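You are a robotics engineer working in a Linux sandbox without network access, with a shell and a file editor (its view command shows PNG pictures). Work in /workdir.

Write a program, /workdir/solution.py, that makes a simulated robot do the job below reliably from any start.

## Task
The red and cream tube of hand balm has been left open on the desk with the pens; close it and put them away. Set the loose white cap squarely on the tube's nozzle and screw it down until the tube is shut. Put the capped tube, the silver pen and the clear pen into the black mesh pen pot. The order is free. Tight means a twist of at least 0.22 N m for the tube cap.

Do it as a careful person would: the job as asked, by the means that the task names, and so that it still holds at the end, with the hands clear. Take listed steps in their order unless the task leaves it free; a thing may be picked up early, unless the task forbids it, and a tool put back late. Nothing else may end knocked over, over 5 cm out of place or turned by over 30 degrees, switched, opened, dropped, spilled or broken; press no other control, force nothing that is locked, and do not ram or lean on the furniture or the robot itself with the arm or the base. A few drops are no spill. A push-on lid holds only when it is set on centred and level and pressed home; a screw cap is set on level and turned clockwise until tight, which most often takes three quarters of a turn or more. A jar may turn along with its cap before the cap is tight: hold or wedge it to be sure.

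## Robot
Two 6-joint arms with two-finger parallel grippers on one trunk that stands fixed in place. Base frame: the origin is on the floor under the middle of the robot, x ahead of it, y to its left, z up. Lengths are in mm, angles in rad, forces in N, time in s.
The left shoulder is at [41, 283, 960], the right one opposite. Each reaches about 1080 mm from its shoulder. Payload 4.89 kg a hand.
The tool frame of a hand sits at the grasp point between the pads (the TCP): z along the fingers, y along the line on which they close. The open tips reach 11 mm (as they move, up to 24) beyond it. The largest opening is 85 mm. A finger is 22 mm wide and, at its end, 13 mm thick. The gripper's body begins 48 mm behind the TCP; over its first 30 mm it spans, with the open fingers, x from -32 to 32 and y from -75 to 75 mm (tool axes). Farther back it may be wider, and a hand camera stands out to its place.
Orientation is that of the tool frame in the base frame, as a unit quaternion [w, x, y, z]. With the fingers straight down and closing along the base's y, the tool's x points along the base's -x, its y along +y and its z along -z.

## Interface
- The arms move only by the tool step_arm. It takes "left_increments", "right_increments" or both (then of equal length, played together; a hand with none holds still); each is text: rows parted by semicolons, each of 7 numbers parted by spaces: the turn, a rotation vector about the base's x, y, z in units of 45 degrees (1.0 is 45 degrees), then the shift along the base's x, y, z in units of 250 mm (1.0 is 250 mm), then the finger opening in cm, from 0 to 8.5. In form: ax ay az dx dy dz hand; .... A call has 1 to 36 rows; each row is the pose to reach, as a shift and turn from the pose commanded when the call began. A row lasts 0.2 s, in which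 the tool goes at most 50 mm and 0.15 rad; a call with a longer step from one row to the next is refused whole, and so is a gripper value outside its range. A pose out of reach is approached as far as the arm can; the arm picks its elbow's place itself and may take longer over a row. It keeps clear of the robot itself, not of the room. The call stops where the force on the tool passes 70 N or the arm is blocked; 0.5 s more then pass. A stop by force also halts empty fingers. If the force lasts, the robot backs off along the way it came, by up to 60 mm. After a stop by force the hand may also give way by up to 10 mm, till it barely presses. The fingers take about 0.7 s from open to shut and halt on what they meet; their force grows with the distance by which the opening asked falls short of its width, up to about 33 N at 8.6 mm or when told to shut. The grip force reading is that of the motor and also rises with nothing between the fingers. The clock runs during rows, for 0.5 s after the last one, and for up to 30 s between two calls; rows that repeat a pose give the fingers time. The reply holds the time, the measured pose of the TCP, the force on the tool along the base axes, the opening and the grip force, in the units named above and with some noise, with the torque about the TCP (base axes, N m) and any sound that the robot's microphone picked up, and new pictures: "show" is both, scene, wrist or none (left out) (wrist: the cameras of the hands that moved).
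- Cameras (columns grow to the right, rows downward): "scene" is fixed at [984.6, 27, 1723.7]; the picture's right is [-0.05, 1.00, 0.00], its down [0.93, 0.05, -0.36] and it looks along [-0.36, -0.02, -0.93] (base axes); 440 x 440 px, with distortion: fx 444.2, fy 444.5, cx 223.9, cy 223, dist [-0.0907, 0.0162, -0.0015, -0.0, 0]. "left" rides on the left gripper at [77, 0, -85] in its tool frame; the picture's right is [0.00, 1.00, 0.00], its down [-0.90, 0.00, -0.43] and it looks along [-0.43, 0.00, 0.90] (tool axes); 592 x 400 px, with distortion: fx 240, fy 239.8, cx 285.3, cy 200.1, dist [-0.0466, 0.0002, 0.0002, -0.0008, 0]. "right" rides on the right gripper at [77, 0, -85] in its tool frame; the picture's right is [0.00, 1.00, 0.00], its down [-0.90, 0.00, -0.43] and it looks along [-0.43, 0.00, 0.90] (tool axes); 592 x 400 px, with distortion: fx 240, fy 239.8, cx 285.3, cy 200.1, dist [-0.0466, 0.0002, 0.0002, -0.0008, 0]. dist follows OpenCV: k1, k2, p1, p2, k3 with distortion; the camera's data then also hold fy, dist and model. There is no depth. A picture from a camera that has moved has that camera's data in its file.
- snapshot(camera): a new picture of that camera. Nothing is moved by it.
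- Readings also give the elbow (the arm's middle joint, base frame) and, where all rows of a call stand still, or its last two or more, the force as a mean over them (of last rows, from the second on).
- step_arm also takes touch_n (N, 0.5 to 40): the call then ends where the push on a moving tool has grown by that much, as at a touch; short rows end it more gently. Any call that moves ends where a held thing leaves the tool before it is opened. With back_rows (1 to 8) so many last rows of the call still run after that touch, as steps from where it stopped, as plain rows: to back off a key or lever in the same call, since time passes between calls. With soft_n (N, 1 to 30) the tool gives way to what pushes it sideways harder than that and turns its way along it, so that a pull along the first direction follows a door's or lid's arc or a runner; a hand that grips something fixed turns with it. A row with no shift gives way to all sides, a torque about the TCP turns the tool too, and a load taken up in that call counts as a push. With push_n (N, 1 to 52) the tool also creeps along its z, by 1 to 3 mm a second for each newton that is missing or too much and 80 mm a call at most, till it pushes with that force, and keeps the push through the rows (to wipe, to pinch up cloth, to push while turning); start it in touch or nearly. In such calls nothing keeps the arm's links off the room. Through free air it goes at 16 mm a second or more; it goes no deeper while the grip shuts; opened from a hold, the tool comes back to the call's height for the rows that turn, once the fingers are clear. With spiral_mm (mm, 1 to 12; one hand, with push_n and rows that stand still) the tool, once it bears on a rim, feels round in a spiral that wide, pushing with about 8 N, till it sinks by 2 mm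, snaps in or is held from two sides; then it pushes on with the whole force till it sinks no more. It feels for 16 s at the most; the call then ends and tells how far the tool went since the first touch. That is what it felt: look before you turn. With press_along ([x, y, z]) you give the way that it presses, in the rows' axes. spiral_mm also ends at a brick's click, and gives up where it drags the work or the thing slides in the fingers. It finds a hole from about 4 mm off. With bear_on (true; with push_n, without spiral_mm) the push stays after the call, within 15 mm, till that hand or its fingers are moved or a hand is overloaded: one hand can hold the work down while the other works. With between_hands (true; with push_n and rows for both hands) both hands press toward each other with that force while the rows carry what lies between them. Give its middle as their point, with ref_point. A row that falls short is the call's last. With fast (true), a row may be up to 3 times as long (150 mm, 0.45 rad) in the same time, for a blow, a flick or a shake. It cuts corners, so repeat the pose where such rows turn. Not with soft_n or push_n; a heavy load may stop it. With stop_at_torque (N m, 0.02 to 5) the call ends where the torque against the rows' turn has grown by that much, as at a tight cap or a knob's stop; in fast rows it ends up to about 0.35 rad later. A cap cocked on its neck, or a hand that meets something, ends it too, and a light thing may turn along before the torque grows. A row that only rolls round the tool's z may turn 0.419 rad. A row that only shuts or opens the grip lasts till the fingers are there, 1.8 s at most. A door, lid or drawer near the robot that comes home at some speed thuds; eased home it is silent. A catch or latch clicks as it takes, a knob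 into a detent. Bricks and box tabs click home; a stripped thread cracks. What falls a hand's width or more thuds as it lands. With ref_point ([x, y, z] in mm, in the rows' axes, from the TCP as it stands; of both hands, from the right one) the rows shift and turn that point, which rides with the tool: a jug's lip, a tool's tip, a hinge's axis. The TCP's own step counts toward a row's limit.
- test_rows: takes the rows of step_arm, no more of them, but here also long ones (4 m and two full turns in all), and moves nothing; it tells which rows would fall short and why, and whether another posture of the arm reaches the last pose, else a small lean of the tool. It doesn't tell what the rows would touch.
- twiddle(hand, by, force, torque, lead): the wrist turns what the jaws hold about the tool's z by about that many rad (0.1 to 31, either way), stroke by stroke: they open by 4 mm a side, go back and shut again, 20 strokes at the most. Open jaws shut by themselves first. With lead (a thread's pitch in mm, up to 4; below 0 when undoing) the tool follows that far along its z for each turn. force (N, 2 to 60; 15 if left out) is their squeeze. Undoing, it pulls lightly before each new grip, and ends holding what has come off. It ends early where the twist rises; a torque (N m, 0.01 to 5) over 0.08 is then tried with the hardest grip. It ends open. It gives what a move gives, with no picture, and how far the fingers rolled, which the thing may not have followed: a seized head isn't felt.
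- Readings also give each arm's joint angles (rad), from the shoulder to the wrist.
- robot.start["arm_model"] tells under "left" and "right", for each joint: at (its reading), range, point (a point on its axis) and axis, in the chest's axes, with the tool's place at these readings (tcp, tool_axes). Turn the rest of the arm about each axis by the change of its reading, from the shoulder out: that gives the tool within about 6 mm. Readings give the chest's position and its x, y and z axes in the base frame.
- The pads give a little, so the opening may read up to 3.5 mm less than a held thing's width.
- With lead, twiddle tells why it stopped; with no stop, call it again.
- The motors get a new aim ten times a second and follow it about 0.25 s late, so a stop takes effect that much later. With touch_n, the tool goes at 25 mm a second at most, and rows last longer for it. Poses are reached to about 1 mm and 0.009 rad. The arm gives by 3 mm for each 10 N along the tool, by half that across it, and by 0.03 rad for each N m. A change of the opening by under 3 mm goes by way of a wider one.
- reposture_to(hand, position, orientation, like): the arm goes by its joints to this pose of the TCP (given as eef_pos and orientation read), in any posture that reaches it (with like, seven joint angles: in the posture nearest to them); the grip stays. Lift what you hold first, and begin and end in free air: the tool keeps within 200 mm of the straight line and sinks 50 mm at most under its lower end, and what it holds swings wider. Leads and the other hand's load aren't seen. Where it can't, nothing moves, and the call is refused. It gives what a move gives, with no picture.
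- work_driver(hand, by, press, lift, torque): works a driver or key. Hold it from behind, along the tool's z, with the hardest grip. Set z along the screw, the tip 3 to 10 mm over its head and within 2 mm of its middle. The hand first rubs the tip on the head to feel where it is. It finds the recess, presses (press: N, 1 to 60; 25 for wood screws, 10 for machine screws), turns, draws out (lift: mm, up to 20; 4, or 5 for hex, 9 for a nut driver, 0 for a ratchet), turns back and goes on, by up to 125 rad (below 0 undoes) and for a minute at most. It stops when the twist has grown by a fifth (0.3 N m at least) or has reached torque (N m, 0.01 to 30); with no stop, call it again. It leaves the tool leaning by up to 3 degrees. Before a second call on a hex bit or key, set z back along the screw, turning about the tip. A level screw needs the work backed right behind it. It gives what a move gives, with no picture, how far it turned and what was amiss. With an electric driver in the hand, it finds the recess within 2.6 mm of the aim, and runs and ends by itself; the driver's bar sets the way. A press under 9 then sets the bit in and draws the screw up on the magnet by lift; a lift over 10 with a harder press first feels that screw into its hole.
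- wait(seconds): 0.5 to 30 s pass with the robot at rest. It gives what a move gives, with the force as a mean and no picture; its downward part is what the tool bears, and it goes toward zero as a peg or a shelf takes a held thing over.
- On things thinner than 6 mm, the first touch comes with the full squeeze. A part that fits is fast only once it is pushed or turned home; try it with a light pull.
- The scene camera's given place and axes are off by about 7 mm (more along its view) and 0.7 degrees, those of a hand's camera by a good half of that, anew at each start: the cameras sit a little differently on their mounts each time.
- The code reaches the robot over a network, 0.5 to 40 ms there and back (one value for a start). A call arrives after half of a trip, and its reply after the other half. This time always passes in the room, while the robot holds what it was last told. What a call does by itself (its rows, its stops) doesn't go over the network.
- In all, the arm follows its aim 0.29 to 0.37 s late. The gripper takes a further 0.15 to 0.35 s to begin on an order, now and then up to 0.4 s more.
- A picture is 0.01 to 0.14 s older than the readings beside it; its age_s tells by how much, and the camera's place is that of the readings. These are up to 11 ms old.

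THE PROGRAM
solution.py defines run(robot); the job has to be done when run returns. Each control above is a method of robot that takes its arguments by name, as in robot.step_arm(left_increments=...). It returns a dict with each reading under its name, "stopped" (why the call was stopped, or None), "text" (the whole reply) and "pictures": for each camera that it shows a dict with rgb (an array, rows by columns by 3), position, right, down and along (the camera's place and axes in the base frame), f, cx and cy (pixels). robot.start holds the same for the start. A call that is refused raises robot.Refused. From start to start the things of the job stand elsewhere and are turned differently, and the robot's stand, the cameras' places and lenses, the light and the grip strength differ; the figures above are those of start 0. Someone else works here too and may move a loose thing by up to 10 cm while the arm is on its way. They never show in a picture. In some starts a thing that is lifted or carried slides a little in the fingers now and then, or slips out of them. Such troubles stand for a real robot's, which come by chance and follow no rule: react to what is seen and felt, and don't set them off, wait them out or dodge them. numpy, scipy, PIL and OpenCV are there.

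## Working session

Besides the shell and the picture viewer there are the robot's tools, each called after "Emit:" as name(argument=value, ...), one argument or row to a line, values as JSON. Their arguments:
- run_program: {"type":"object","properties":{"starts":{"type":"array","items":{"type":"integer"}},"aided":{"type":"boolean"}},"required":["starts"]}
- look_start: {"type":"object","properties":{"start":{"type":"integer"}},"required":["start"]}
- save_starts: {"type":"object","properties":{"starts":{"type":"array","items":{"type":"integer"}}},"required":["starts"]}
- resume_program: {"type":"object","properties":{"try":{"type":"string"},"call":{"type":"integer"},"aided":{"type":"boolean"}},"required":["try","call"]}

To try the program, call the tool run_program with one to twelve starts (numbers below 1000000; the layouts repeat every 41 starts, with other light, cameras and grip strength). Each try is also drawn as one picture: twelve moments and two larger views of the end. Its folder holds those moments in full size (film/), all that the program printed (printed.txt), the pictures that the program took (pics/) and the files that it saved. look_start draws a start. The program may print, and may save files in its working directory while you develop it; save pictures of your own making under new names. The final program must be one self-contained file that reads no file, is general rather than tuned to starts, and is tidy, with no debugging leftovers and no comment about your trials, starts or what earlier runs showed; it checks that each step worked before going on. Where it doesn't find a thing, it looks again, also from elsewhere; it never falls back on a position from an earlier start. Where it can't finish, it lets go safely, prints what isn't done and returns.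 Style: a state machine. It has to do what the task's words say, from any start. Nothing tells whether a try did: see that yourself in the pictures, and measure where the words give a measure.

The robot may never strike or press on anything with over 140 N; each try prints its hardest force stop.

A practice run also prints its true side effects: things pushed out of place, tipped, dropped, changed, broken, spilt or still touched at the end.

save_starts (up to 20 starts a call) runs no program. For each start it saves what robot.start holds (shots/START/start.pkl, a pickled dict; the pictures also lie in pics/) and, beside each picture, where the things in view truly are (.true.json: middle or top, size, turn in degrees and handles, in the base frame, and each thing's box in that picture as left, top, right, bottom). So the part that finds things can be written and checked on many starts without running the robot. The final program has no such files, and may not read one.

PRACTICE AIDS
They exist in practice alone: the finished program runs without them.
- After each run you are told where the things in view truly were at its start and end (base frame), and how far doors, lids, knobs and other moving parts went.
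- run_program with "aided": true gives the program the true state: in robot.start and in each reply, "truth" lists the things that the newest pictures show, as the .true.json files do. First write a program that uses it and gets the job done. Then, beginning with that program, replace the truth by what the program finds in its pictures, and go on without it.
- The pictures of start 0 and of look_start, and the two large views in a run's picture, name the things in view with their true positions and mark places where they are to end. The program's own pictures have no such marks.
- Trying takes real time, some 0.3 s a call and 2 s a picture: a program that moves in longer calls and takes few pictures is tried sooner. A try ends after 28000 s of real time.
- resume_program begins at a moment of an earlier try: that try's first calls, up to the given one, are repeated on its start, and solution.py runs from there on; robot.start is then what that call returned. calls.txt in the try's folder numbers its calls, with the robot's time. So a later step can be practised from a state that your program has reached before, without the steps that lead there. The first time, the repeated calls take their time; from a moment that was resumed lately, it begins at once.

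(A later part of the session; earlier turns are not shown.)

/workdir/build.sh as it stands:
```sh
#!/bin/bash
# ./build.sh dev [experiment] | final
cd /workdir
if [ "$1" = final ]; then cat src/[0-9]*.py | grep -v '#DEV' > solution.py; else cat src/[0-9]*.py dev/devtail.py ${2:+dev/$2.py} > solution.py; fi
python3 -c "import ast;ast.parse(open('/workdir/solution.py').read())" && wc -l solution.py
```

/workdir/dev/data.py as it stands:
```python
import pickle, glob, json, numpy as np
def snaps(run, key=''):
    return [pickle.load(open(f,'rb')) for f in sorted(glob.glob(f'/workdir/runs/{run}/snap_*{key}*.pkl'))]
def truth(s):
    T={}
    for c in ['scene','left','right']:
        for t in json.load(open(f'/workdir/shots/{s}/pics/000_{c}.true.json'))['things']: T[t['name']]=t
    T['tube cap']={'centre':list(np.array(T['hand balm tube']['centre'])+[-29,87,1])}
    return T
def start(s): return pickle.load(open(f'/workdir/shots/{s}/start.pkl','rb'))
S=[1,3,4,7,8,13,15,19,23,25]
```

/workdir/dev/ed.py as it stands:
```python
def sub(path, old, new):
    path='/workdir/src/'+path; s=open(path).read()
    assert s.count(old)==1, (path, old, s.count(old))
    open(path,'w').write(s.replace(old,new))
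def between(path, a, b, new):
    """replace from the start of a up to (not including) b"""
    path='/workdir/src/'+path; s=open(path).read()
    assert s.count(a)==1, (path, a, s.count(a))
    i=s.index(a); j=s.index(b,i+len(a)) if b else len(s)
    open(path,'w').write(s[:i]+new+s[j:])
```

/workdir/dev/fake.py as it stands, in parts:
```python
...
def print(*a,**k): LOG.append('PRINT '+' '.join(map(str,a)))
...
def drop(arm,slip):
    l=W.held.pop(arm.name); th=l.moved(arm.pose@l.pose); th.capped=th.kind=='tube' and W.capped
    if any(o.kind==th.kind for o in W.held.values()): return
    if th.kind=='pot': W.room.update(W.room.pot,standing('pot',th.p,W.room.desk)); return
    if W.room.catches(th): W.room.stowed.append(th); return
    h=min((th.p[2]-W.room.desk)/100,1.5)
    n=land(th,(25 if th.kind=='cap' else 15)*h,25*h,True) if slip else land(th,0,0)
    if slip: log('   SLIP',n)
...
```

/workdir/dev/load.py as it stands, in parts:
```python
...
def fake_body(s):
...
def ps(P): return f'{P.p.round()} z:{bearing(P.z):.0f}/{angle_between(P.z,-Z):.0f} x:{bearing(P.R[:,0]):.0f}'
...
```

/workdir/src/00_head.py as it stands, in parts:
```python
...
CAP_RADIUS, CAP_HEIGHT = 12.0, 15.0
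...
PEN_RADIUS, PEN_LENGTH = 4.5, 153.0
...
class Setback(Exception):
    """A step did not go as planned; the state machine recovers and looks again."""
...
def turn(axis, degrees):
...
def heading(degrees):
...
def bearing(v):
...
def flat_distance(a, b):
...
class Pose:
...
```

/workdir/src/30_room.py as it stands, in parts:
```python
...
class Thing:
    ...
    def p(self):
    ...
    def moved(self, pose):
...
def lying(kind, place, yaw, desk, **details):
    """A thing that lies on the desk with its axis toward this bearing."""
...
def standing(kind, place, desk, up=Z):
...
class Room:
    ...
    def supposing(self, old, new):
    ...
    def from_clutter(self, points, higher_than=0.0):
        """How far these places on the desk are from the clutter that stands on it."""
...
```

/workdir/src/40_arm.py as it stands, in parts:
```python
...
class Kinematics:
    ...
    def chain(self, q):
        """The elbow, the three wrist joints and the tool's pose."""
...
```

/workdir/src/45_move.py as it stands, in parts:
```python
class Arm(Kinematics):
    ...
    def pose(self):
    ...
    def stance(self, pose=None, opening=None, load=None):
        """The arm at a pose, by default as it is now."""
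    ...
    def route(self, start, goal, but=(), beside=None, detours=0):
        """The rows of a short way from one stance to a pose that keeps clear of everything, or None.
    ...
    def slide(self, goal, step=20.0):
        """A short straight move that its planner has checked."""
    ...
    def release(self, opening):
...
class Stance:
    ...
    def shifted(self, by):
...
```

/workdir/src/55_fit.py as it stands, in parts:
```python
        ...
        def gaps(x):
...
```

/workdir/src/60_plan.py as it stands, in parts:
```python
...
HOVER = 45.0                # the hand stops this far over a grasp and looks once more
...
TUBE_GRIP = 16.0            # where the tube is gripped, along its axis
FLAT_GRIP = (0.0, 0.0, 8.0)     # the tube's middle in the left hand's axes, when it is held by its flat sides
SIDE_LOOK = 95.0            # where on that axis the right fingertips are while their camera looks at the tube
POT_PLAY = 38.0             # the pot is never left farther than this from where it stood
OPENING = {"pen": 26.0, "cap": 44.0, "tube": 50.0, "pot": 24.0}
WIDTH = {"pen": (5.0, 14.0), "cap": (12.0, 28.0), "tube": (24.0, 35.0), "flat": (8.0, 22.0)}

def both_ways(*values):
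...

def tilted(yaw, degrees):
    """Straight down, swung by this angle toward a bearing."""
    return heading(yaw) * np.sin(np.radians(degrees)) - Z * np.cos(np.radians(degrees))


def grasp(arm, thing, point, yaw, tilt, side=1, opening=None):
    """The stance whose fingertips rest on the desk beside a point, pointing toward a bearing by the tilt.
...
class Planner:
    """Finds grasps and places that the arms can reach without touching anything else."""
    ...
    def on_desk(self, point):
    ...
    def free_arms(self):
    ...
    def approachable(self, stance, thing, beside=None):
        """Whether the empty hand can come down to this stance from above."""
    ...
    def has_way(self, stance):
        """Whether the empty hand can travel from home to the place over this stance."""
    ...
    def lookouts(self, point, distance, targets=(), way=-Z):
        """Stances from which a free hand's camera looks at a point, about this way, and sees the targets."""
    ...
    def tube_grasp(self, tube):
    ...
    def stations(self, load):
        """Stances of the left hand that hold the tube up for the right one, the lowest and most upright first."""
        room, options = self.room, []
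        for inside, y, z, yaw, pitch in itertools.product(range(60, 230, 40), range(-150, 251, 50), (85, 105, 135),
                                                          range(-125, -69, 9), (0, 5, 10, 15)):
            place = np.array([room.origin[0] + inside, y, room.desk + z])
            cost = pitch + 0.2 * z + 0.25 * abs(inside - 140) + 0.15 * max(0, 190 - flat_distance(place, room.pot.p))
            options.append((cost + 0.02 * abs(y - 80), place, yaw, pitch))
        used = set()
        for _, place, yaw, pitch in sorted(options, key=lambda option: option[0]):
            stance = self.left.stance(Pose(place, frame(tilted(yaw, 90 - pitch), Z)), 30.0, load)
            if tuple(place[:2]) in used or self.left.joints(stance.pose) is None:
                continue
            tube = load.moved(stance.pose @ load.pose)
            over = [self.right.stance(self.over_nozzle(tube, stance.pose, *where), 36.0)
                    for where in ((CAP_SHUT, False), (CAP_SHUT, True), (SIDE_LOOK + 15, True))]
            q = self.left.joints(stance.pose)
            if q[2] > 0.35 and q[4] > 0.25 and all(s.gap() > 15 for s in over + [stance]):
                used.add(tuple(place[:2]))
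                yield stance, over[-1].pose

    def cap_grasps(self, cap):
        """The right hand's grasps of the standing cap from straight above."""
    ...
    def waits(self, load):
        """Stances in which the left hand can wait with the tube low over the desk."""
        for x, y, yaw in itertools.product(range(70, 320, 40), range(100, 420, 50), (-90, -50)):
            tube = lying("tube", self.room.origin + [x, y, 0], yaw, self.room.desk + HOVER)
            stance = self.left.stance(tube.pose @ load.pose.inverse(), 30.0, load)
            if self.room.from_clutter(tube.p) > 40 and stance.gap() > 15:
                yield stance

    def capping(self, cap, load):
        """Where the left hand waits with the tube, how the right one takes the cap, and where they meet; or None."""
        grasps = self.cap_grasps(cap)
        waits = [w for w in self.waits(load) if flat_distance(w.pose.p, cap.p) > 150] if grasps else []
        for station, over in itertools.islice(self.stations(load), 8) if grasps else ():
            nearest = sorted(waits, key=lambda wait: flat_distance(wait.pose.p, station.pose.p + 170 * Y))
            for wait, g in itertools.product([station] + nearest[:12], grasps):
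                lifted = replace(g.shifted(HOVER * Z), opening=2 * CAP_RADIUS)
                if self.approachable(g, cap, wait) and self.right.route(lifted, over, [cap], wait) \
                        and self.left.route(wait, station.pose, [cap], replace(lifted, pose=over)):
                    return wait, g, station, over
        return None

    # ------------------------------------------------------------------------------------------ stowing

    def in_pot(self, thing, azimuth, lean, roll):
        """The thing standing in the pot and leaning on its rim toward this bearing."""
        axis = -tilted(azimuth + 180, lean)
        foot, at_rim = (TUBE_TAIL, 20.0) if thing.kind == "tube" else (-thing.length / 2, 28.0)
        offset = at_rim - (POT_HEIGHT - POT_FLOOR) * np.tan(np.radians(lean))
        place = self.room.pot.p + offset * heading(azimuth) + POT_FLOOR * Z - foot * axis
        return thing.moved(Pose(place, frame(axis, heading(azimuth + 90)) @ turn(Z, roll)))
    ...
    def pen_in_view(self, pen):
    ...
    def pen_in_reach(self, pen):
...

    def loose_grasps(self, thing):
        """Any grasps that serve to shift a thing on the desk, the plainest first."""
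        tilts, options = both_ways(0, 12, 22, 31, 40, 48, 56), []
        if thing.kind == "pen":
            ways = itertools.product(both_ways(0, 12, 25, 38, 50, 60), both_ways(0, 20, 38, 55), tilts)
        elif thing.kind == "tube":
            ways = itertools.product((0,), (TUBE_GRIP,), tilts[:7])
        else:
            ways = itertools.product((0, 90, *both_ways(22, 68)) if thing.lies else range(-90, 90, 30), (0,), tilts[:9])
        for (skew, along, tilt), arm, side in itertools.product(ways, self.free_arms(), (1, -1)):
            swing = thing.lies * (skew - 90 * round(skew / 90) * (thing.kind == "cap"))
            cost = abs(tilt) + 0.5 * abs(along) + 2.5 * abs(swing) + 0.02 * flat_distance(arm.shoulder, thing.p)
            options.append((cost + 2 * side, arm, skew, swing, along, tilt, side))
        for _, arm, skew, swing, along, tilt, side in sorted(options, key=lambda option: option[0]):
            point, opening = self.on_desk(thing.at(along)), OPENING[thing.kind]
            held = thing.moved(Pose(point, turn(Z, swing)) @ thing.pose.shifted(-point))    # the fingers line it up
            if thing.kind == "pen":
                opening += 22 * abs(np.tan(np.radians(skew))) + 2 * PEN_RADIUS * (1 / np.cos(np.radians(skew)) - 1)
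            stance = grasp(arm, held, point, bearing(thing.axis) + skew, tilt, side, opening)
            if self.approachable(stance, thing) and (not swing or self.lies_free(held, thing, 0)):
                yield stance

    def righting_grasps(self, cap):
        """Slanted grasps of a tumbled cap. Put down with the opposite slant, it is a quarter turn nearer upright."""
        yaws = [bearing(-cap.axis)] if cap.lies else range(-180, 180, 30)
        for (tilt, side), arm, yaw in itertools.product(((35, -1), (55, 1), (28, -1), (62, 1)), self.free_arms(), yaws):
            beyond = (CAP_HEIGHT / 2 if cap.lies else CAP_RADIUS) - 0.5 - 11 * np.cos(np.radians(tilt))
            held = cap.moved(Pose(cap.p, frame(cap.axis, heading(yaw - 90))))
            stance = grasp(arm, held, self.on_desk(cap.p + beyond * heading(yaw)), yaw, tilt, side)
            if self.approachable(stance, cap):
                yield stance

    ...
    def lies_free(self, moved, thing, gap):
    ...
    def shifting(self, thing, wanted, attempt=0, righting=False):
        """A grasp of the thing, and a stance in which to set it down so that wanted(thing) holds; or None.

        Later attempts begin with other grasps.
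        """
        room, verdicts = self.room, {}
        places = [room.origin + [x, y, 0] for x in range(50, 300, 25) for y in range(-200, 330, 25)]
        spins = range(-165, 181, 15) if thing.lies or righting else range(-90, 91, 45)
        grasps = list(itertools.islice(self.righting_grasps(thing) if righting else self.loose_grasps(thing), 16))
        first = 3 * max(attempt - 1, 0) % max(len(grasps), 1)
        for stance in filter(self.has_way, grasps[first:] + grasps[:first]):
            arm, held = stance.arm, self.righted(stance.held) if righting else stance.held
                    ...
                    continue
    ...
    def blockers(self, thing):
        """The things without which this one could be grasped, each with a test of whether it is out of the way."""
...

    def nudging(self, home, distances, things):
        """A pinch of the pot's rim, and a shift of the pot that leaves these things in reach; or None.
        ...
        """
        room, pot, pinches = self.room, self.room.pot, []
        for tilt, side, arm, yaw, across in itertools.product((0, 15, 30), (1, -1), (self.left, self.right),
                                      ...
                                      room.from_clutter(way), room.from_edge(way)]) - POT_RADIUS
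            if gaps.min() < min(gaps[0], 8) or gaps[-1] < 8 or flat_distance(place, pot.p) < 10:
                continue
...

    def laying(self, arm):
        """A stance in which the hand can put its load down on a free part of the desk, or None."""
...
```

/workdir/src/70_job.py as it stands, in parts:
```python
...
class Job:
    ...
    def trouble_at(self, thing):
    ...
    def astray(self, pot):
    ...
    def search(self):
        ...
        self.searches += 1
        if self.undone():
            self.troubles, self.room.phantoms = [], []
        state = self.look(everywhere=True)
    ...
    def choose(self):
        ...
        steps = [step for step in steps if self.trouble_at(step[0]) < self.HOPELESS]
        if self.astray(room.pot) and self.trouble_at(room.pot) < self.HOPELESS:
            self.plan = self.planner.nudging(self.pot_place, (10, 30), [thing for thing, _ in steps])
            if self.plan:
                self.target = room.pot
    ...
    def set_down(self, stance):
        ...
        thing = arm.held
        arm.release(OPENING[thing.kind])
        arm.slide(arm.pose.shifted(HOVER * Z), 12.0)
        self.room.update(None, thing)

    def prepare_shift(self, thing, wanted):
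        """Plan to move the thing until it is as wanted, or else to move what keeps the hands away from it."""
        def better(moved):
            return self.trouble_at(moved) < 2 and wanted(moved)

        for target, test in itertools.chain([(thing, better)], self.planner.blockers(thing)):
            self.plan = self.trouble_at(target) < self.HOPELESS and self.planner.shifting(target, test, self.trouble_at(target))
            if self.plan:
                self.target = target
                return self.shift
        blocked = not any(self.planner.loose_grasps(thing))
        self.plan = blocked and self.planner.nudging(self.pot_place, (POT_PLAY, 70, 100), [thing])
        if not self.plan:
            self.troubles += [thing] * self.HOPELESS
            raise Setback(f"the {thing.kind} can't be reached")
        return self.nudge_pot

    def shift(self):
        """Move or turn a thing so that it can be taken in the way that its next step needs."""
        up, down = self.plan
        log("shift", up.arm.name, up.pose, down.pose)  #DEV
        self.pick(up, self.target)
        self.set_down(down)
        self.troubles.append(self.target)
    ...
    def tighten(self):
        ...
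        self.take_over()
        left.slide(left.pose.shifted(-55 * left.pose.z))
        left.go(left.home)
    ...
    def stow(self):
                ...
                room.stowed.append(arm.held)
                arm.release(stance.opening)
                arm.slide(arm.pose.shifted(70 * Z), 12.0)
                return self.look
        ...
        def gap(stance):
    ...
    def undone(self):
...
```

```bash
cd /workdir/dev; pkill -f fake.py; cat /tmp/mc_a.txt /tmp/mc_b.txt | sort -n | tail -n +28 | cut -c1-260; python3 - <<'E'
from ed import *
sub('60_plan.py','''            if q[2] > 0.35 and q[4] > 0.25 and all(s.gap() > 15 for s in over + [stance]):''','''            if q[2] > 0.35 and q[4] > 0.25 and all(s.gap() > 15 for s in over + [stance]) \\
                    and self.left.stance(stance.pose.shifted(-WITHDRAW * stance.pose.z), OPENING["tube"]).gap() > 8:''')
sub('60_plan.py','''SIDE_LOOK = 95.0 ''','''WITHDRAW = 46.0             # how far the left hand has to draw back to be clear of the tube
SIDE_LOOK = 95.0 ''')
sub('70_job.py','left.slide(left.pose.shifted(-55 * left.pose.z))','left.slide(left.pose.shifted(-WITHDRAW * left.pose.z))')
E
export OMP_NUM_THREADS=1 OPENBLAS_NUM_THREADS=1; (python3 fake.py 1 5 15 21 22 > /tmp/mc_a0.txt 2>&1; python3 fake.py 28:120:2 > /tmp/mc_a.txt 2>&1 ) & (python3 fake.py 27:120:2 > /tmp/mc_b.txt 2>&1 &) ; sleep 560; cat /tmp/mc_a0.txt /tmp/mc_a.txt /tmp/mc_b.txt | sort -n | cut -c1-260
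```

```text
27 ok   45s calls 94 slips 0 hits 0 nudges 0 shifts 2 pot 0 {} 
29 ok   27s calls 94 slips 0 hits 3 nudges 0 shifts 2 pot 0 {} 
1 ok   17s calls 93 slips 0 hits 0 nudges 0 shifts 2 pot 50 {} 
5 ok   21s calls 99 slips 0 hits 0 nudges 0 shifts 2 pot 0 {'a close look shows no pen where on': 1} 
15 ok   10s calls 68 slips 0 hits 0 nudges 0 shifts 0 pot 66 {} 
21 ok   20s calls 109 slips 0 hits 0 nudges 0 shifts 3 pot 0 {} 
22 ok   20s calls 94 slips 0 hits 0 nudges 0 shifts 2 pot 0 {} 
27 ok   54s calls 94 slips 0 hits 0 nudges 0 shifts 2 pot 0 {} 
28 ok   31s calls 94 slips 0 hits 0 nudges 0 shifts 2 pot 33 {} 
29 ok   29s calls 94 slips 0 hits 0 nudges 0 shifts 2 pot 0 {} 
30 ok   16s calls 94 slips 0 hits 0 nudges 0 shifts 2 pot 0 {} 
31 ok   63s calls 221 slips 9 hits 3 nudges 0 shifts 11 pot 0 {} 
32 ok   28s calls 117 slips 1 hits 0 nudges 0 shifts 2 pot 0 {} 
33 ok   44s calls 110 slips 2 hits 0 nudges 0 shifts 3 pot 31 {} 
34 ok   25s calls 119 slips 1 hits 0 nudges 0 shifts 4 pot 0 {} 
35 ok   20s calls 102 slips 1 hits 0 nudges 0 shifts 3 pot 39 {} 
36 ok   17s calls 93 slips 0 hits 0 nudges 0 shifts 2 pot 58 {} 
37 ok   47s calls 151 slips 3 hits 0 nudges 0 shifts 5 pot 0 {} 
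38 ok   124s calls 136 slips 5 hits 0 nudges 0 shifts 6 pot 0 {} 
39 ok   57s calls 189 slips 5 hits 29 nudges 0 shifts 7 pot 0 {'a close look shows no pen where on': 1} 
40 ok   30s calls 116 slips 1 hits 0 nudges 0 shifts 3 pot 0 {} 
41 ok   46s calls 217 slips 5 hits 0 nudges 0 shifts 9 pot 32 {} 
42 ok   43s calls 126 slips 2 hits 0 nudges 0 shifts 4 pot 0 {} 
43 ok   22s calls 136 slips 5 hits 0 nudges 0 shifts 2 pot 0 {} 
44 ok   28s calls 106 slips 0 hits 0 nudges 0 shifts 3 pot 52 {} 
45 ok   11s calls 78 slips 1 hits 0 nudges 0 shifts 0 pot 38 {} 
46 ok   33s calls 110 slips 2 hits 0 nudges 0 shifts 4 pot 0 {} 
47 ok   26s calls 128 slips 2 hits 8 nudges 0 shifts 3 pot 58 {} 
48 ok   51s calls 145 slips 3 hits 48 nudges 0 shifts 6 pot 0 {} 
49 ok   64s calls 116 slips 1 hits 0 nudges 0 shifts 4 pot 40 {'a close look shows no cap where on': 1} 
50 ok   37s calls 92 slips 0 hits 8 nudges 0 shifts 2 pot 33 {} 
51 ok   33s calls 111 slips 0 hits 0 nudges 0 shifts 4 pot 59 {'the pen is no longer where it was.': 1} 
53 ok   25s calls 106 slips 0 hits 0 nudges 0 shifts 3 pot 0 {} 
```

```bash
cd /workdir/dev; for s in 31 39 47 48 50; do awk '/HIT/{n++; if(n<=2){print p2; print p1; print}; next} {n=0; p2=p1; p1=$0}' /tmp/fake_$s.txt | cut -c1-190 | awk '!s[$0]++' | head -12; echo; done
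```

```text
PRINT Setback: the left hand was stopped: the held thing left the tool.
seen <pot [793. -30.] 0/0> []
   HIT -8 right ([844.  54. 992.] z:3/12 x:-45)
   HIT -4 right ([858.  74. 990.] z:4/15 x:-27)

pen <pen [956.  36.] 68/90> 0
shift right ([945.   9. 779.] z:68/22 x:-112) ([893.  47. 779.] z:75/22 x:-105)
   HIT -23 right ([935.   4. 842.] z:68/22 x:-112)
   HIT -36 right ([945.   9. 824.] z:68/22 x:-112)
pen <pen [906.  52.] 23/90> 0
shift right ([898.  49. 779.] z:23/22 x:-157) ([873.  41. 779.] z:75/22 x:-105)
   HIT -12 right ([898.  49. 824.] z:23/22 x:-157)

shift right ([ 969. -124.  779.] z:69/22 x:-111) ([877. -59. 779.] z:105/22 x:-75)
   SOMEONE <pot [ 839. -203.] 0/0> <pot [ 863. -194.] 0/0>
   HIT -7 right ([877. -59. 824.] z:105/22 x:-75)

pen <pen [952. 120.] 65/90> 0
shift right ([945. 106. 778.] z:65/40 x:-115) ([896. 110. 778.] z:75/40 x:-105)
   HIT -13 right ([911.  73. 842.] z:62/37 x:-121)
   HIT -46 right ([945. 106. 823.] z:65/40 x:-115)
   SLIP <pen [951. 116.] 72/90>
PRINT Setback: the right hand was stopped: the held thing left the tool.
   HIT -30 right ([928.  90. 833.] z:64/39 x:-118)
pen <pen [951. 116.] 72/90> 0
shift right ([943. 103. 778.] z:60/40 x:-120) ([896. 110. 778.] z:75/40 x:-105)
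   HIT -5 right ([909.  71. 842.] z:58/37 x:-125)
   HIT -37 right ([943. 103. 823.] z:60/40 x:-120)
stow left ([ 864. -148.  895.] z:-20/53 x:160) 110.0

pen <pen [900. 101.] -90/90> 0
take right ([900.  45. 779.] z:90/26 x:90)
   HIT -3 right ([778. -65. 898.] z:83/18 x:117)
   HIT -17 right ([812. -33. 877.] z:85/21 x:110)
stow right ([856. -75. 894.] z:38/54 x:-135) 110.0
   HIT -6 right ([882.  -4. 916.] z:59/34 x:145)
   HIT -4 right ([878. -15. 937.] z:55/37 x:154)
```

```bash
cd /workdir/dev; sed -i 's/if W.room.catches(th): W.room.stowed.append(th); return/if W.room.catches(th): W.room.stowed.append(th.moved(th.pose.shifted((W.room.desk+2-th.balls()[:,2].min())*Z))); return/' fake.py; sleep 575; cat /tmp/mc_a.txt /tmp/mc_b.txt | sort -n | awk '$1>51' | cut -c1-260
```

```text
52 ok   28s calls 122 slips 3 hits 0 nudges 0 shifts 5 pot 37 {} 
53 ok   25s calls 106 slips 0 hits 0 nudges 0 shifts 3 pot 0 {} 
54 ok   128s calls 118 slips 2 hits 0 nudges 1 shifts 2 pot 38 {} 
55 FAIL 543s calls 491 slips 3 hits 0 nudges 1 shifts 3 pot 38 {"the pen can't be reached.": 43} PRINT Not done: not both pens are in the pot.
56 ok   34s calls 91 slips 1 hits 0 nudges 0 shifts 2 pot 0 {} 
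57 ok   38s calls 91 slips 1 hits 0 nudges 0 shifts 2 pot 0 {} 
58 ok   36s calls 136 slips 2 hits 0 nudges 0 shifts 3 pot 55 {} 
59 ok   43s calls 85 slips 2 hits 3 nudges 0 shifts 2 pot 48 {} 
60 ok   39s calls 145 slips 6 hits 0 nudges 0 shifts 3 pot 0 {} 
62 FAIL 205s calls 544 slips 12 hits 0 nudges 0 shifts 7 pot 0 {"the tube can't be reached.": 34} PRINT Not done: the tube is not shut; the tube is not in the pot.
64 ok   28s calls 133 slips 4 hits 0 nudges 0 shifts 6 pot 0 {} 
66 ok   26s calls 130 slips 6 hits 0 nudges 0 shifts 4 pot 29 {} 
68 ok   54s calls 99 slips 1 hits 3 nudges 0 shifts 2 pot 0 {} 
```

```bash
cd /workdir/dev; for s in 55 62; do awk '!s[$0]++' /tmp/fake_$s.txt | grep -v "^cap <\|left the tool" | cut -c1-190 | awk '/can.t be/{n++} n<1{a[++k]=$0} END{for(i=k-7;i<=k;i++)print a[i]}'; grep -c "can't" /tmp/fake_$s.txt; echo; done; tail -12 /tmp/fake_62.txt | cut -c1-200
```

```text
pen <pen [900. 100.] -105/90> 0
take right ([886.  46. 779.] z:75/26 x:75)
stow right ([929. -76. 895.] z:20/53 x:-160) 110.0
seen <pot [916. -81.] 0/0> <pen [1049.  -36.] 38/90> []
pen <pen [1043.  -40.] -142/90> 0
nudge right ([910. -42. 854.] z:0/15 x:0) [-35.11 -14.54   0.  ]
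pinch 5
seen <pot [881. -96.] 0/0> <pen [1039.  -43.] 38/90> []
43

   SLIP <tube [805. 302.] -42/82>
seen <pot [ 801. -143.] 0/0> <cap [826.  51.] 0/0> <tube [805. 302.] -42/82> []
shift right ([826.  51. 774.] z:-0/0 x:90) ([800.  75. 774.] z:0/0 x:90)
seen <pot [ 801. -143.] 0/0> <tube [805. 302.] -42/82> <cap [800.  75.] 0/0> []
   SLIP <tube [804. 300.] -41/82>
seen <pot [ 801. -143.] 0/0> <cap [800.  75.] 0/0> <tube [804. 300.] -41/82> []
   SLIP <tube [817. 305.] -46/82>
seen <pot [ 801. -143.] 0/0> <cap [800.  75.] 0/0> <tube [817. 305.] -46/82> []
34

seen <pot [ 760. -112.] 0/0> <cap [800.  75.] 0/0> <tube [817. 305.] -46/82> []
cap <cap [800.  75.] 0/0> <cap [800.  75.] 0/0> [] 
PRINT Setback: the tube can't be reached.
seen <pot [ 760. -112.] 0/0> <cap [800.  75.] 0/0> <tube [817. 305.] -46/82> []
seen <pot [ 760. -112.] 0/0> <cap [800.  75.] 0/0> <tube [817. 305.] -46/82> []
cap <cap [800.  75.] 0/0> <cap [800.  75.] 0/0> [] 
PRINT Setback: the tube can't be reached.
seen <pot [ 760. -112.] 0/0> <cap [800.  75.] 0/0> <tube [817. 305.] -46/82> []
seen <pot [ 760. -112.] 0/0> <cap [800.  75.] 0/0> <tube [817. 305.] -46/82> []
cap <cap [800.  75.] 0/0> <cap [800.  75.] 0/0> [] 
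PRINT Setback: the tube can't be reached.
PRINT Not done: the tube is not shut; the tube is not in the pot.
```

```bash
cd /workdir/dev; cat > t41.py <<'E'
from load import *
b=fake_body(25); P=Planner(b); room=b.room
room.pot=standing('pot',[881,-96],room.desk)
for pen in (lying('pen',[1043,-40],-142,room.desk,length=147),lying('pen',[1039,-43],38,room.desk,length=153)):
    room.things=[pen]
    print('view',P.pen_in_view(pen), [ps(s.pose) for s in P.lookouts(pen.p,230)][:5])
    for g in itertools.islice(P.loose_grasps(pen),16): print(g.arm.name,ps(g.pose),g.opening,bool(P.has_way(g)))
    t=time.time(); r=P.shifting(pen,P.pen_in_view); print(r and ps(r[1].pose),time.time()-t)
E
python3 t41.py;  cat /tmp/mc_a.txt /tmp/mc_b.txt | sort -n | awk '$1>60' | cut -c1-260
```

```text
view True ['[942. -52. 863.] z:-4/30 x:30', '[994.  49. 863.] z:-50/30 x:-84', '[945. -15. 863.] z:-25/30 x:9', '[943. -59. 863.] z:-0/30 x:34', '[961.  20. 863.] z:-25/30 x:-59']
right [1018.  -60.  779.] z:38/31 x:38 26.0 True
right [1033.  -52.  778.] z:50/40 x:50 30.87730971052575 True
right [1033.  -52.  778.] z:50/40 x:-130 30.87730971052575 True
right [1016.  -52.  777.] z:0/31 x:0 45.60944771880099 True
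[1009. -128.  779.] z:60/31 x:60 9.233408689498901
view True ['[938. -55. 863.] z:-4/30 x:30', '[990.  46. 863.] z:-50/30 x:-84', '[941. -18. 863.] z:-25/30 x:8', '[939. -62. 863.] z:-0/30 x:33', '[957.  17. 863.] z:-25/30 x:-59']
right [1014.  -63.  779.] z:38/31 x:38 26.0 True
right [1029.  -55.  778.] z:50/40 x:-130 30.87730971052575 True
right [1029.  -55.  778.] z:50/40 x:50 30.87730971052575 True
right [1001.  -70.  778.] z:26/22 x:26 30.87730971052575 True
[1009. -128.  779.] z:60/31 x:60 8.714277029037476
61 ok   21s calls 123 slips 5 hits 0 nudges 0 shifts 2 pot 0 {} 
62 FAIL 205s calls 544 slips 12 hits 0 nudges 0 shifts 7 pot 0 {"the tube can't be reached.": 34} PRINT Not done: the tube is not shut; the tube is not in the pot.
63 ok   87s calls 289 slips 15 hits 0 nudges 0 shifts 14 pot 0 {} 
64 ok   28s calls 133 slips 4 hits 0 nudges 0 shifts 6 pot 0 {} 
66 ok   26s calls 130 slips 6 hits 0 nudges 0 shifts 4 pot 29 {} 
68 ok   54s calls 99 slips 1 hits 3 nudges 0 shifts 2 pot 0 {} 
70 ok   47s calls 160 slips 6 hits 13 nudges 0 shifts 6 pot 29 {} 
72 ok   34s calls 163 slips 7 hits 8 nudges 0 shifts 3 pot 0 {} 
74 ok   62s calls 167 slips 7 hits 15 nudges 0 shifts 9 pot 0 {} 
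```

```bash
cd /workdir/dev; cat > t41.py <<'E'
from load import *
b=fake_body(25); P=Planner(b); room=b.room
room.pot=standing('pot',[881,-96],room.desk)
pen=lying('pen',[1043,-40],-142,room.desk,length=147)
room.things=[pen]
seen=[]
def w(m):
    r=P.pen_in_reach(m); seen.append((m.p[:2].round(),round(bearing(m.axis)),bool(r))); return r
t=time.time(); r=P.shifting(pen,w); print(r and ps(r[1].pose),time.time()-t,len(seen)); print(seen[:60])
E
python3 t41.py; grep -v "^cap <" /tmp/fake_55.txt | tail -40 | head -12| cut -c1-200
```

```text
[1009. -153.  779.] z:60/31 x:60 11.216411828994751 9
[(array([1025., -100.]), -120, True), (array([1030.,  -95.]), -116, True), (array([1030., -105.]), -124, True), (array([1019., -100.]), -120, False), (array([1000.,   25.]), -150, False), (array([1025., -125.]), -120, True), (array([1030., -120.]), -116, True), (array([1030., -130.]), -124, True), (array([1019., -125.]), -120, True)]
seen <pot [881. -96.] 0/0> <pen [1053.  -32.] 38/90> []
pen <pen [1043.  -40.] -142/90> 0
PRINT Setback: the pen can't be reached.
seen <pot [881. -96.] 0/0> <pen [1039.  -43.] 38/90> []
seen <pot [881. -96.] 0/0> <pen [1042.  -41.] 38/90> []
pen <pen [1043.  -40.] -142/90> 0
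PRINT Setback: the pen can't be reached.
seen <pot [881. -96.] 0/0> <pen [1030.  -50.] 38/90> []
seen <pot [881. -96.] 0/0> <pen [1039.  -43.] 38/90> []
pen <pen [1043.  -40.] -142/90> 0
PRINT Setback: the pen can't be reached.
seen <pot [881. -96.] 0/0> <pen [1045.  -38.] 38/90> []
```

```bash
cd /workdir/dev; pkill -f fake.py; cat /tmp/mc_a.txt /tmp/mc_b.txt | sort -n | awk '$1>64' | grep -v " ok " | cut -c1-260; python3 - <<'E'
from ed import *
between('60_plan.py','    def loose_grasps(self, thing):','    def righting_grasps(','''    def loose_grasps(self, thing):
        """Any grasps that serve to shift a thing on the desk, the plainest first."""
        tilts, options = both_ways(0, 12, 22, 31, 40, 48, 56), []
        if thing.kind == "pen":
            skews, places = both_ways(0, 12, 25, 38, 50, 60), both_ways(0, 20, 38, 55)
        elif thing.kind == "tube":
            skews, places = both_ways(0, 15), (TUBE_GRIP, TUBE_GRIP + 14, TUBE_GRIP - 14)
        else:
            skews, places = (0, 90, *both_ways(22, 68)) if thing.lies else range(-90, 90, 15), both_ways(0, 5)
        for skew, along, tilt, arm, side, tight in itertools.product(skews, places, tilts, self.free_arms(), (1, -1), (0, 1)):
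            swing = thing.lies * (skew - 90 * round(skew / 90) * (thing.kind == "cap"))
            cost = abs(tilt) + 2.5 * abs(swing) + 0.02 * flat_distance(arm.shoulder, thing.p) + 2 * side + 45 * tight
            cost += abs(along - places[0]) * (0.5 if thing.kind == "pen" else 3)
            options.append((cost, arm, skew, swing, along, tilt, side, OPENING[thing.kind] - 10 * tight))
        for _, arm, skew, swing, along, tilt, side, opening in sorted(options, key=lambda option: option[0]):
            yaw = bearing(thing.axis) + skew
            point = self.on_desk(thing.p + along * (heading(yaw) if thing.kind == "cap" else thing.axis))
            held = thing.moved(Pose(point, turn(Z, swing)) @ thing.pose.shifted(-point))    # the fingers line it up
            opening += 22 * abs(np.tan(np.radians(swing))) + 2 * PEN_RADIUS * (1 / np.cos(np.radians(swing)) - 1)
            stance = grasp(arm, held, point, yaw, tilt, side, opening)
            if self.approachable(stance, thing) and (not swing or self.lies_free(held, thing, 0)):
                yield stance

''')
between('60_plan.py','    def nudging(self, home, distances, things):','        room, pot, pinches','''    def nudging(self, home, distances, things, attempt=0, away=None):
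        """A pinch of the pot's rim, and a shift of the pot that leaves these things in reach; or None.

        The pot is to end at one of these distances from its home, at the first if possible, and farther from `away`.
        """
''')
between('60_plan.py','''            if gaps.min() < min(gaps[0], 8) or gaps[-1] < 8 or flat_distance(place, pot.p) < 10:''','    def laying(','''            if gaps.min() < min(gaps[0], 8) or gaps[-1] < 8 \\
                    or away and flat_distance(place, away.p) < flat_distance(pot.p, away.p) + 8:
                continue
            with room.supposing(pot, moved):
                fit = [pinch for pinch in pinches if self.approachable(pinch.shifted(place - pot.p), moved)]
                if not fit or not all(any(itertools.islice(self.loose_grasps(thing), 5, 6)) for thing in things):
                    continue
            for pinch in filter(self.has_way, rotated(fit, 7 * attempt)):
                return pinch, place - pot.p
        return None

''')
sub('60_plan.py','''        first = 3 * max(attempt - 1, 0) % max(len(grasps), 1)
        for stance in filter(self.has_way, grasps[first:] + grasps[:first]):''','''        for stance in filter(self.has_way, rotated(grasps, 3 * max(attempt - 1, 0))):''')
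sub('60_plan.py','''def tilted(yaw, degrees):''','''def rotated(items, by):
    return items and items[by % len(items):] + items[:by % len(items)]


def tilted(yaw, degrees):''')
sub('60_plan.py','self.room.from_clutter(tube.p) > 40 and','self.room.from_clutter(tube.p) > 60 and')
sub('60_plan.py','"tube": (24.0, 35.0)','"tube": (22.0, 36.0)')
between('70_job.py','    def prepare_shift(self, thing, wanted):','    def shift(self):','''    def prepare_shift(self, thing, wanted):
        """Plan to move the thing until it is as wanted or at least nearer, or else what keeps the hands from it."""
        planner = self.planner

        def better(moved):
            return self.trouble_at(moved) < 2 and wanted(moved)

        def nearer(moved):
            return moved.p[0] < thing.p[0] - 30 and any(planner.loose_grasps(moved))

        for target, test in itertools.chain([(thing, better), (thing, nearer)], planner.blockers(thing)):
            self.plan = self.trouble_at(target) < self.HOPELESS and planner.shifting(target, test, self.trouble_at(target))
            if self.plan:
                self.target = target
                return self.shift
        if flat_distance(thing.p, self.room.pot.p) < 250:
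            self.plan = planner.nudging(self.pot_place, (POT_PLAY, 70, 100), [thing], self.trouble_at(thing), away=thing)
        if not self.plan:
            self.troubles += [thing] * self.HOPELESS
            raise Setback(f"the {thing.kind} can't be reached")
        return self.nudge_pot

''')
sub('70_job.py','''        if self.astray(room.pot) and self.trouble_at(room.pot) < self.HOPELESS:
            self.plan = self.planner.nudging(self.pot_place, (10, 30), [thing for thing, _ in steps])
''','''        things, attempt = [thing for thing, _ in steps], self.trouble_at(room.pot)
        if self.astray(room.pot) and attempt < self.HOPELESS and not any(map(self.trouble_at, things)):
            self.plan = self.planner.nudging(self.pot_place, (10, 30), things, attempt)
''')
sub('70_job.py','''        if self.undone():
            self.troubles''','''        if self.undone() and self.searches < 3:
            self.troubles''')
sub('70_job.py','''        arm.release(OPENING[thing.kind])
        arm.slide(arm.pose.shifted(HOVER * Z), 12.0)''','''        arm.release(stance.opening)
        arm.slide(arm.pose.shifted(HOVER * Z), 12.0)''')
E
export OMP_NUM_THREADS=1 OPENBLAS_NUM_THREADS=1; (python3 fake.py 55 25 65 67 69 71 73 75 77 79 81 83 85 87 89 > /tmp/mc_a.txt 2>&1 &) ; (python3 fake.py 62 76 78 80 82 84 86 88 90 92 94 96 98 > /tmp/mc_b.txt 2>&1 &) ; sleep 570; cat /tmp/mc_a.txt /tmp/mc_b.txt | sort -n | cut -c1-260
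```

```text
25 ok   92s calls 114 slips 0 hits 0 nudges 1 shifts 3 pot 16 {} 
55 ok   128s calls 185 slips 6 hits 0 nudges 1 shifts 6 pot 38 {} 
62 ok   113s calls 511 slips 22 hits 0 nudges 0 shifts 20 pot 43 {} 
65 ok   40s calls 160 slips 6 hits 0 nudges 0 shifts 7 pot 0 {'there is no room to bring the cap ': 1} 
67 ok   34s calls 116 slips 4 hits 0 nudges 0 shifts 3 pot 0 {} 
69 ok   50s calls 227 slips 8 hits 0 nudges 0 shifts 6 pot 0 {'there is no room to bring the cap ': 2} 
71 ok   79s calls 254 slips 13 hits 0 nudges 0 shifts 12 pot 0 {} 
73 ok   24s calls 106 slips 3 hits 0 nudges 0 shifts 3 pot 0 {} 
75 ok   92s calls 340 slips 14 hits 0 nudges 0 shifts 12 pot 0 {'there is no room to bring the cap ': 6} 
76 ok   91s calls 172 slips 5 hits 0 nudges 0 shifts 8 pot 0 {'a close look shows no cap where on': 1} 
78 ok   53s calls 218 slips 9 hits 0 nudges 0 shifts 6 pot 0 {} 
80 ok   30s calls 139 slips 4 hits 0 nudges 0 shifts 3 pot 0 {} 
```

```bash
cd /workdir/dev; for s in 65 69 75; do grep -B3 "no room" /tmp/fake_$s.txt | grep -v "^cap <"| head -2 | cut -c1-200; done; cat > t41.py <<'E'
from load import *
for s,capp in ((5,None),(9,None),(15,None)):
    b=fake_body(s); P=Planner(b); room=b.room; tube=room.things[0]; g=P.tube_grasp(tube)
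    print(s,room.origin,[ps(w.pose) for w in P.waits(g.load)])
E
python3 t41.py
```

```text
shift left ([771. 182. 774.] z:-0/0 x:90) ([750. 175. 774.] z:0/0 x:90)
seen <pot [747. -43.] 0/0> <tube [799.  93.] -91/82> <pen [942.  44.] 130/90> <pen [846. -81.] 119/90> <cap [750. 175.] 0/0> []
   SOMEONE <pot [ 785. -136.] 0/0> <pot [ 730. -149.] 0/0>
seen <pot [ 730. -149.] 0/0> <pen [ 912. -147.] 96/90> <pen [958.  41.] 68/90> <cap [750. 175.] 0/0> <tube [806.  96.] -95/82> []
seen <pot [690. -49.] 0/0> <tube [799.  43.] -91/82> <cap [770. 130.] 0/0> <pen [865. -60.] 78/90> <pen [925.  41.] 90/90> []
PRINT Setback: there is no room to bring the cap and the tube together.
5 [650.  -50.  752.5] ['[720.  89. 820.] z:-90/14 x:-90', '[727.  92. 820.] z:-50/14 x:-50', '[720. 139. 820.] z:-90/14 x:-90', '[727. 142. 820.] z:-50/14 x:-50', '[720. 189. 820.] z:-90/14 x:-90', '[727. 192. 820.] z:-50/14 x:-50', '[720. 239. 820.] z:-90/14 x:-90', '[727. 242. 820.] z:-50/14 x:-50', '[720. 289. 820.] z:-90/14 x:-90', '[727. 292. 820.] z:-50/14 x:-50', '[760.  89. 820.] z:-90/14 x:-90', '[767.  92. 820.] z:-50/14 x:-50', '[760. 139. 820.] z:-90/14 x:-90', '[767. 142. 820.] z:-50/14 x:-50', '[760. 189. 820.] z:-90/14 x:-90', '[767. 192. 820.] z:-50/14 x:-50', '[760. 239. 820.] z:-90/14 x:-90', '[767. 242. 820.] z:-50/14 x:-50', '[800.  39. 820.] z:-90/14 x:-90', '[800.  89. 820.] z:-90/14 x:-90', '[807.  92. 820.] z:-50/14 x:-50', '[800. 139. 820.] z:-90/14 x:-90', '[807. 142. 820.] z:-50/14 x:-50', '[800. 189. 820.] z:-90/14 x:-90', '[807. 192. 820.] z:-50/14 x:-50', '[840.  39. 820.] z:-90/14 x:-90', '[847.  42. 820.] z:-50/14 x:-50', '[840.  89. 820.] z:-90/14 x:-90', '[847.  92. 820.] z:-50/14 x:-50', '[840. 139. 820.] z:-90/14 x:-90', '[847. 142. 820.] z:-50/14 x:-50', '[840. 189. 820.]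 z:-90/14 x:-90', '[847. 192. 820.] z:-50/14 x:-50', '[880.  39. 820.] z:-90/14 x:-90', '[887.  42. 820.] z:-50/14 x:-50', '[880.  89. 820.] z:-90/14 x:-90', '[887.  92. 820.] z:-50/14 x:-50', '[880. 139. 820.] z:-90/14 x:-90', '[887. 142. 820.] z:-50/14 x:-50', '[880. 189. 820.] z:-90/14 x:-90', '[887. 192. 820.] z:-50/14 x:-50', '[880. 239. 820.] z:-90/14 x:-90', '[887. 242. 820.] z:-50/14 x:-50', '[920.  39. 820.] z:-90/14 x:-90', '[927.  42. 820.] z:-50/14 x:-50']
9 [650.  -50.  752.5] ['[720.  39. 820.] z:-90/14 x:-90', '[727.  42. 820.] z:-50/14 x:-50', '[720.  89. 820.] z:-90/14 x:-90', '[727.  92. 820.] z:-50/14 x:-50', '[720. 139. 820.] z:-90/14 x:-90', '[727. 142. 820.] z:-50/14 x:-50', '[720. 189. 820.] z:-90/14 x:-90', '[727. 192. 820.] z:-50/14 x:-50', '[720. 239. 820.] z:-90/14 x:-90', '[727. 242. 820.] z:-50/14 x:-50', '[720. 289. 820.] z:-90/14 x:-90', '[727. 292. 820.] z:-50/14 x:-50', '[760.  39. 820.] z:-90/14 x:-90', '[767.  42. 820.] z:-50/14 x:-50', '[760.  89. 820.] z:-90/14 x:-90', '[767.  92. 820.] z:-50/14 x:-50', '[760. 139. 820.] z:-90/14 x:-90', '[767. 142. 820.] z:-50/14 x:-50', '[760. 189. 820.] z:-90/14 x:-90', '[767. 192. 820.] z:-50/14 x:-50', '[760. 239. 820.] z:-90/14 x:-90', '[767. 242. 820.] z:-50/14 x:-50', '[800.  39. 820.] z:-90/14 x:-90', '[807.  42. 820.] z:-50/14 x:-50', '[800.  89. 820.] z:-90/14 x:-90', '[807.  92. 820.] z:-50/14 x:-50', '[800. 139. 820.] z:-90/14 x:-90', '[807. 142. 820.] z:-50/14 x:-50', '[800. 189. 820.] z:-90/14 x:-90', '[807. 192. 820.] z:-50/14 x:-50', '[840.  39. 820.] z:-90/14 x:-90', '[847.  42. 820.] z:-50/14 x:-50', '[840.  89. 820.] z:-90/14 x:-90', '[847.  92. 820.] z:-50/14 x:-50', '[840. 139. 820.] z:-90/14 x:-90', '[847. 142. 820.] z:-50/14 x:-50', '[840. 189. 820.] z:-90/14 x:-90', '[847. 192.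 820.] z:-50/14 x:-50', '[880.  39. 820.] z:-90/14 x:-90', '[887.  42. 820.] z:-50/14 x:-50', '[880.  89. 820.] z:-90/14 x:-90', '[887.  92. 820.] z:-50/14 x:-50', '[880. 139. 820.] z:-90/14 x:-90', '[887. 142. 820.] z:-50/14 x:-50', '[880. 189. 820.] z:-90/14 x:-90', '[887. 192. 820.] z:-50/14 x:-50', '[880. 239. 820.] z:-90/14 x:-90', '[887. 242. 820.] z:-50/14 x:-50', '[920.  39. 820.] z:-90/14 x:-90', '[927.  42. 820.] z:-50/14 x:-50']
15 [ 650.  -100.   752.5] ['[720.  89. 820.] z:-90/14 x:-90', '[727.  92. 820.] z:-50/14 x:-50', '[720. 139. 820.] z:-90/14 x:-90', '[727. 142. 820.] z:-50/14 x:-50', '[720. 189. 820.] z:-90/14 x:-90', '[727. 192. 820.] z:-50/14 x:-50', '[720. 239. 820.] z:-90/14 x:-90', '[727. 242. 820.] z:-50/14 x:-50', '[760.  39. 820.] z:-90/14 x:-90', '[760.  89. 820.] z:-90/14 x:-90', '[767.  92. 820.] z:-50/14 x:-50', '[760. 139. 820.] z:-90/14 x:-90', '[767. 142. 820.] z:-50/14 x:-50', '[760. 189. 820.] z:-90/14 x:-90', '[767. 192. 820.] z:-50/14 x:-50', '[800.  39. 820.] z:-90/14 x:-90', '[807.  42. 820.] z:-50/14 x:-50', '[800.  89. 820.] z:-90/14 x:-90', '[807.  92. 820.] z:-50/14 x:-50', '[800. 139. 820.] z:-90/14 x:-90', '[807. 142. 820.] z:-50/14 x:-50', '[840. -11. 820.] z:-90/14 x:-90', '[847.  -8. 820.] z:-50/14 x:-50', '[840.  39. 820.] z:-90/14 x:-90', '[847.  42. 820.] z:-50/14 x:-50', '[840.  89. 820.] z:-90/14 x:-90', '[847.  92. 820.] z:-50/14 x:-50', '[840. 139. 820.] z:-90/14 x:-90', '[847. 142. 820.] z:-50/14 x:-50', '[880. -11. 820.] z:-90/14 x:-90', '[887.  -8. 820.] z:-50/14 x:-50', '[880.  39. 820.] z:-90/14 x:-90', '[887.  42. 820.] z:-50/14 x:-50', '[880.  89. 820.] z:-90/14 x:-90', '[887.  92. 820.] z:-50/14 x:-50', '[880. 139. 820.] z:-90/14 x:-90', '[887. 142. 820.] z:-50/14 x:-50', '[880. 189. 820.] z:-90/14 x:-90',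 '[887. 192. 820.] z:-50/14 x:-50', '[927.  -8. 820.] z:-50/14 x:-50']
```

```bash
cd /workdir/dev; pkill -f fake.py; cat /tmp/mc_a.txt /tmp/mc_b.txt | sort -n | awk '$1>76' | cut -c1-200; python3 - <<'E'
from ed import *
sub('60_plan.py','self.room.from_clutter(tube.p) > 60 and','self.room.from_clutter(tube.p) > 35 and')
between('60_plan.py','        grasps = self.cap_grasps(cap)\n        waits','    # ------------------------------------------------------------------------------------------ stowing','''        grasps = self.cap_grasps(cap)
        waits = [wait for wait in self.waits(load) if any(self.approachable(g, cap, wait) for g in grasps)]
        for station, over in itertools.islice(self.stations(load), 8) if grasps else ():
            waits.sort(key=lambda wait: flat_distance(wait.pose.p, station.pose.p + 170 * Y)
                       - 4 * min(self.room.from_clutter(wait.held.p), 70))
            for wait, g in itertools.product([station] + waits[:12], grasps):
                lifted = replace(g.shifted(HOVER * Z), opening=2 * CAP_RADIUS)
                if self.approachable(g, cap, wait) and self.right.route(lifted, over, [cap], wait) \\
                        and self.left.route(wait, station.pose, [cap], replace(lifted, pose=over)):
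                    return wait, g, station, over
        return None

''')
E
export OMP_NUM_THREADS=1 OPENBLAS_NUM_THREADS=1; (python3 fake.py 65 69 75 1 5 9 15 91 93 95 97 99 101 103 105 107 109 111 113 > /tmp/mc_a.txt 2>&1 &) ; cd ..; ./build.sh dev
```

```text
77 ok   42s calls 196 slips 10 hits 0 nudges 0 shifts 6 pot 36 {} 
78 ok   53s calls 218 slips 9 hits 0 nudges 0 shifts 6 pot 0 {} 
80 ok   30s calls 139 slips 4 hits 0 nudges 0 shifts 3 pot 0 {} 
2149 solution.py
```

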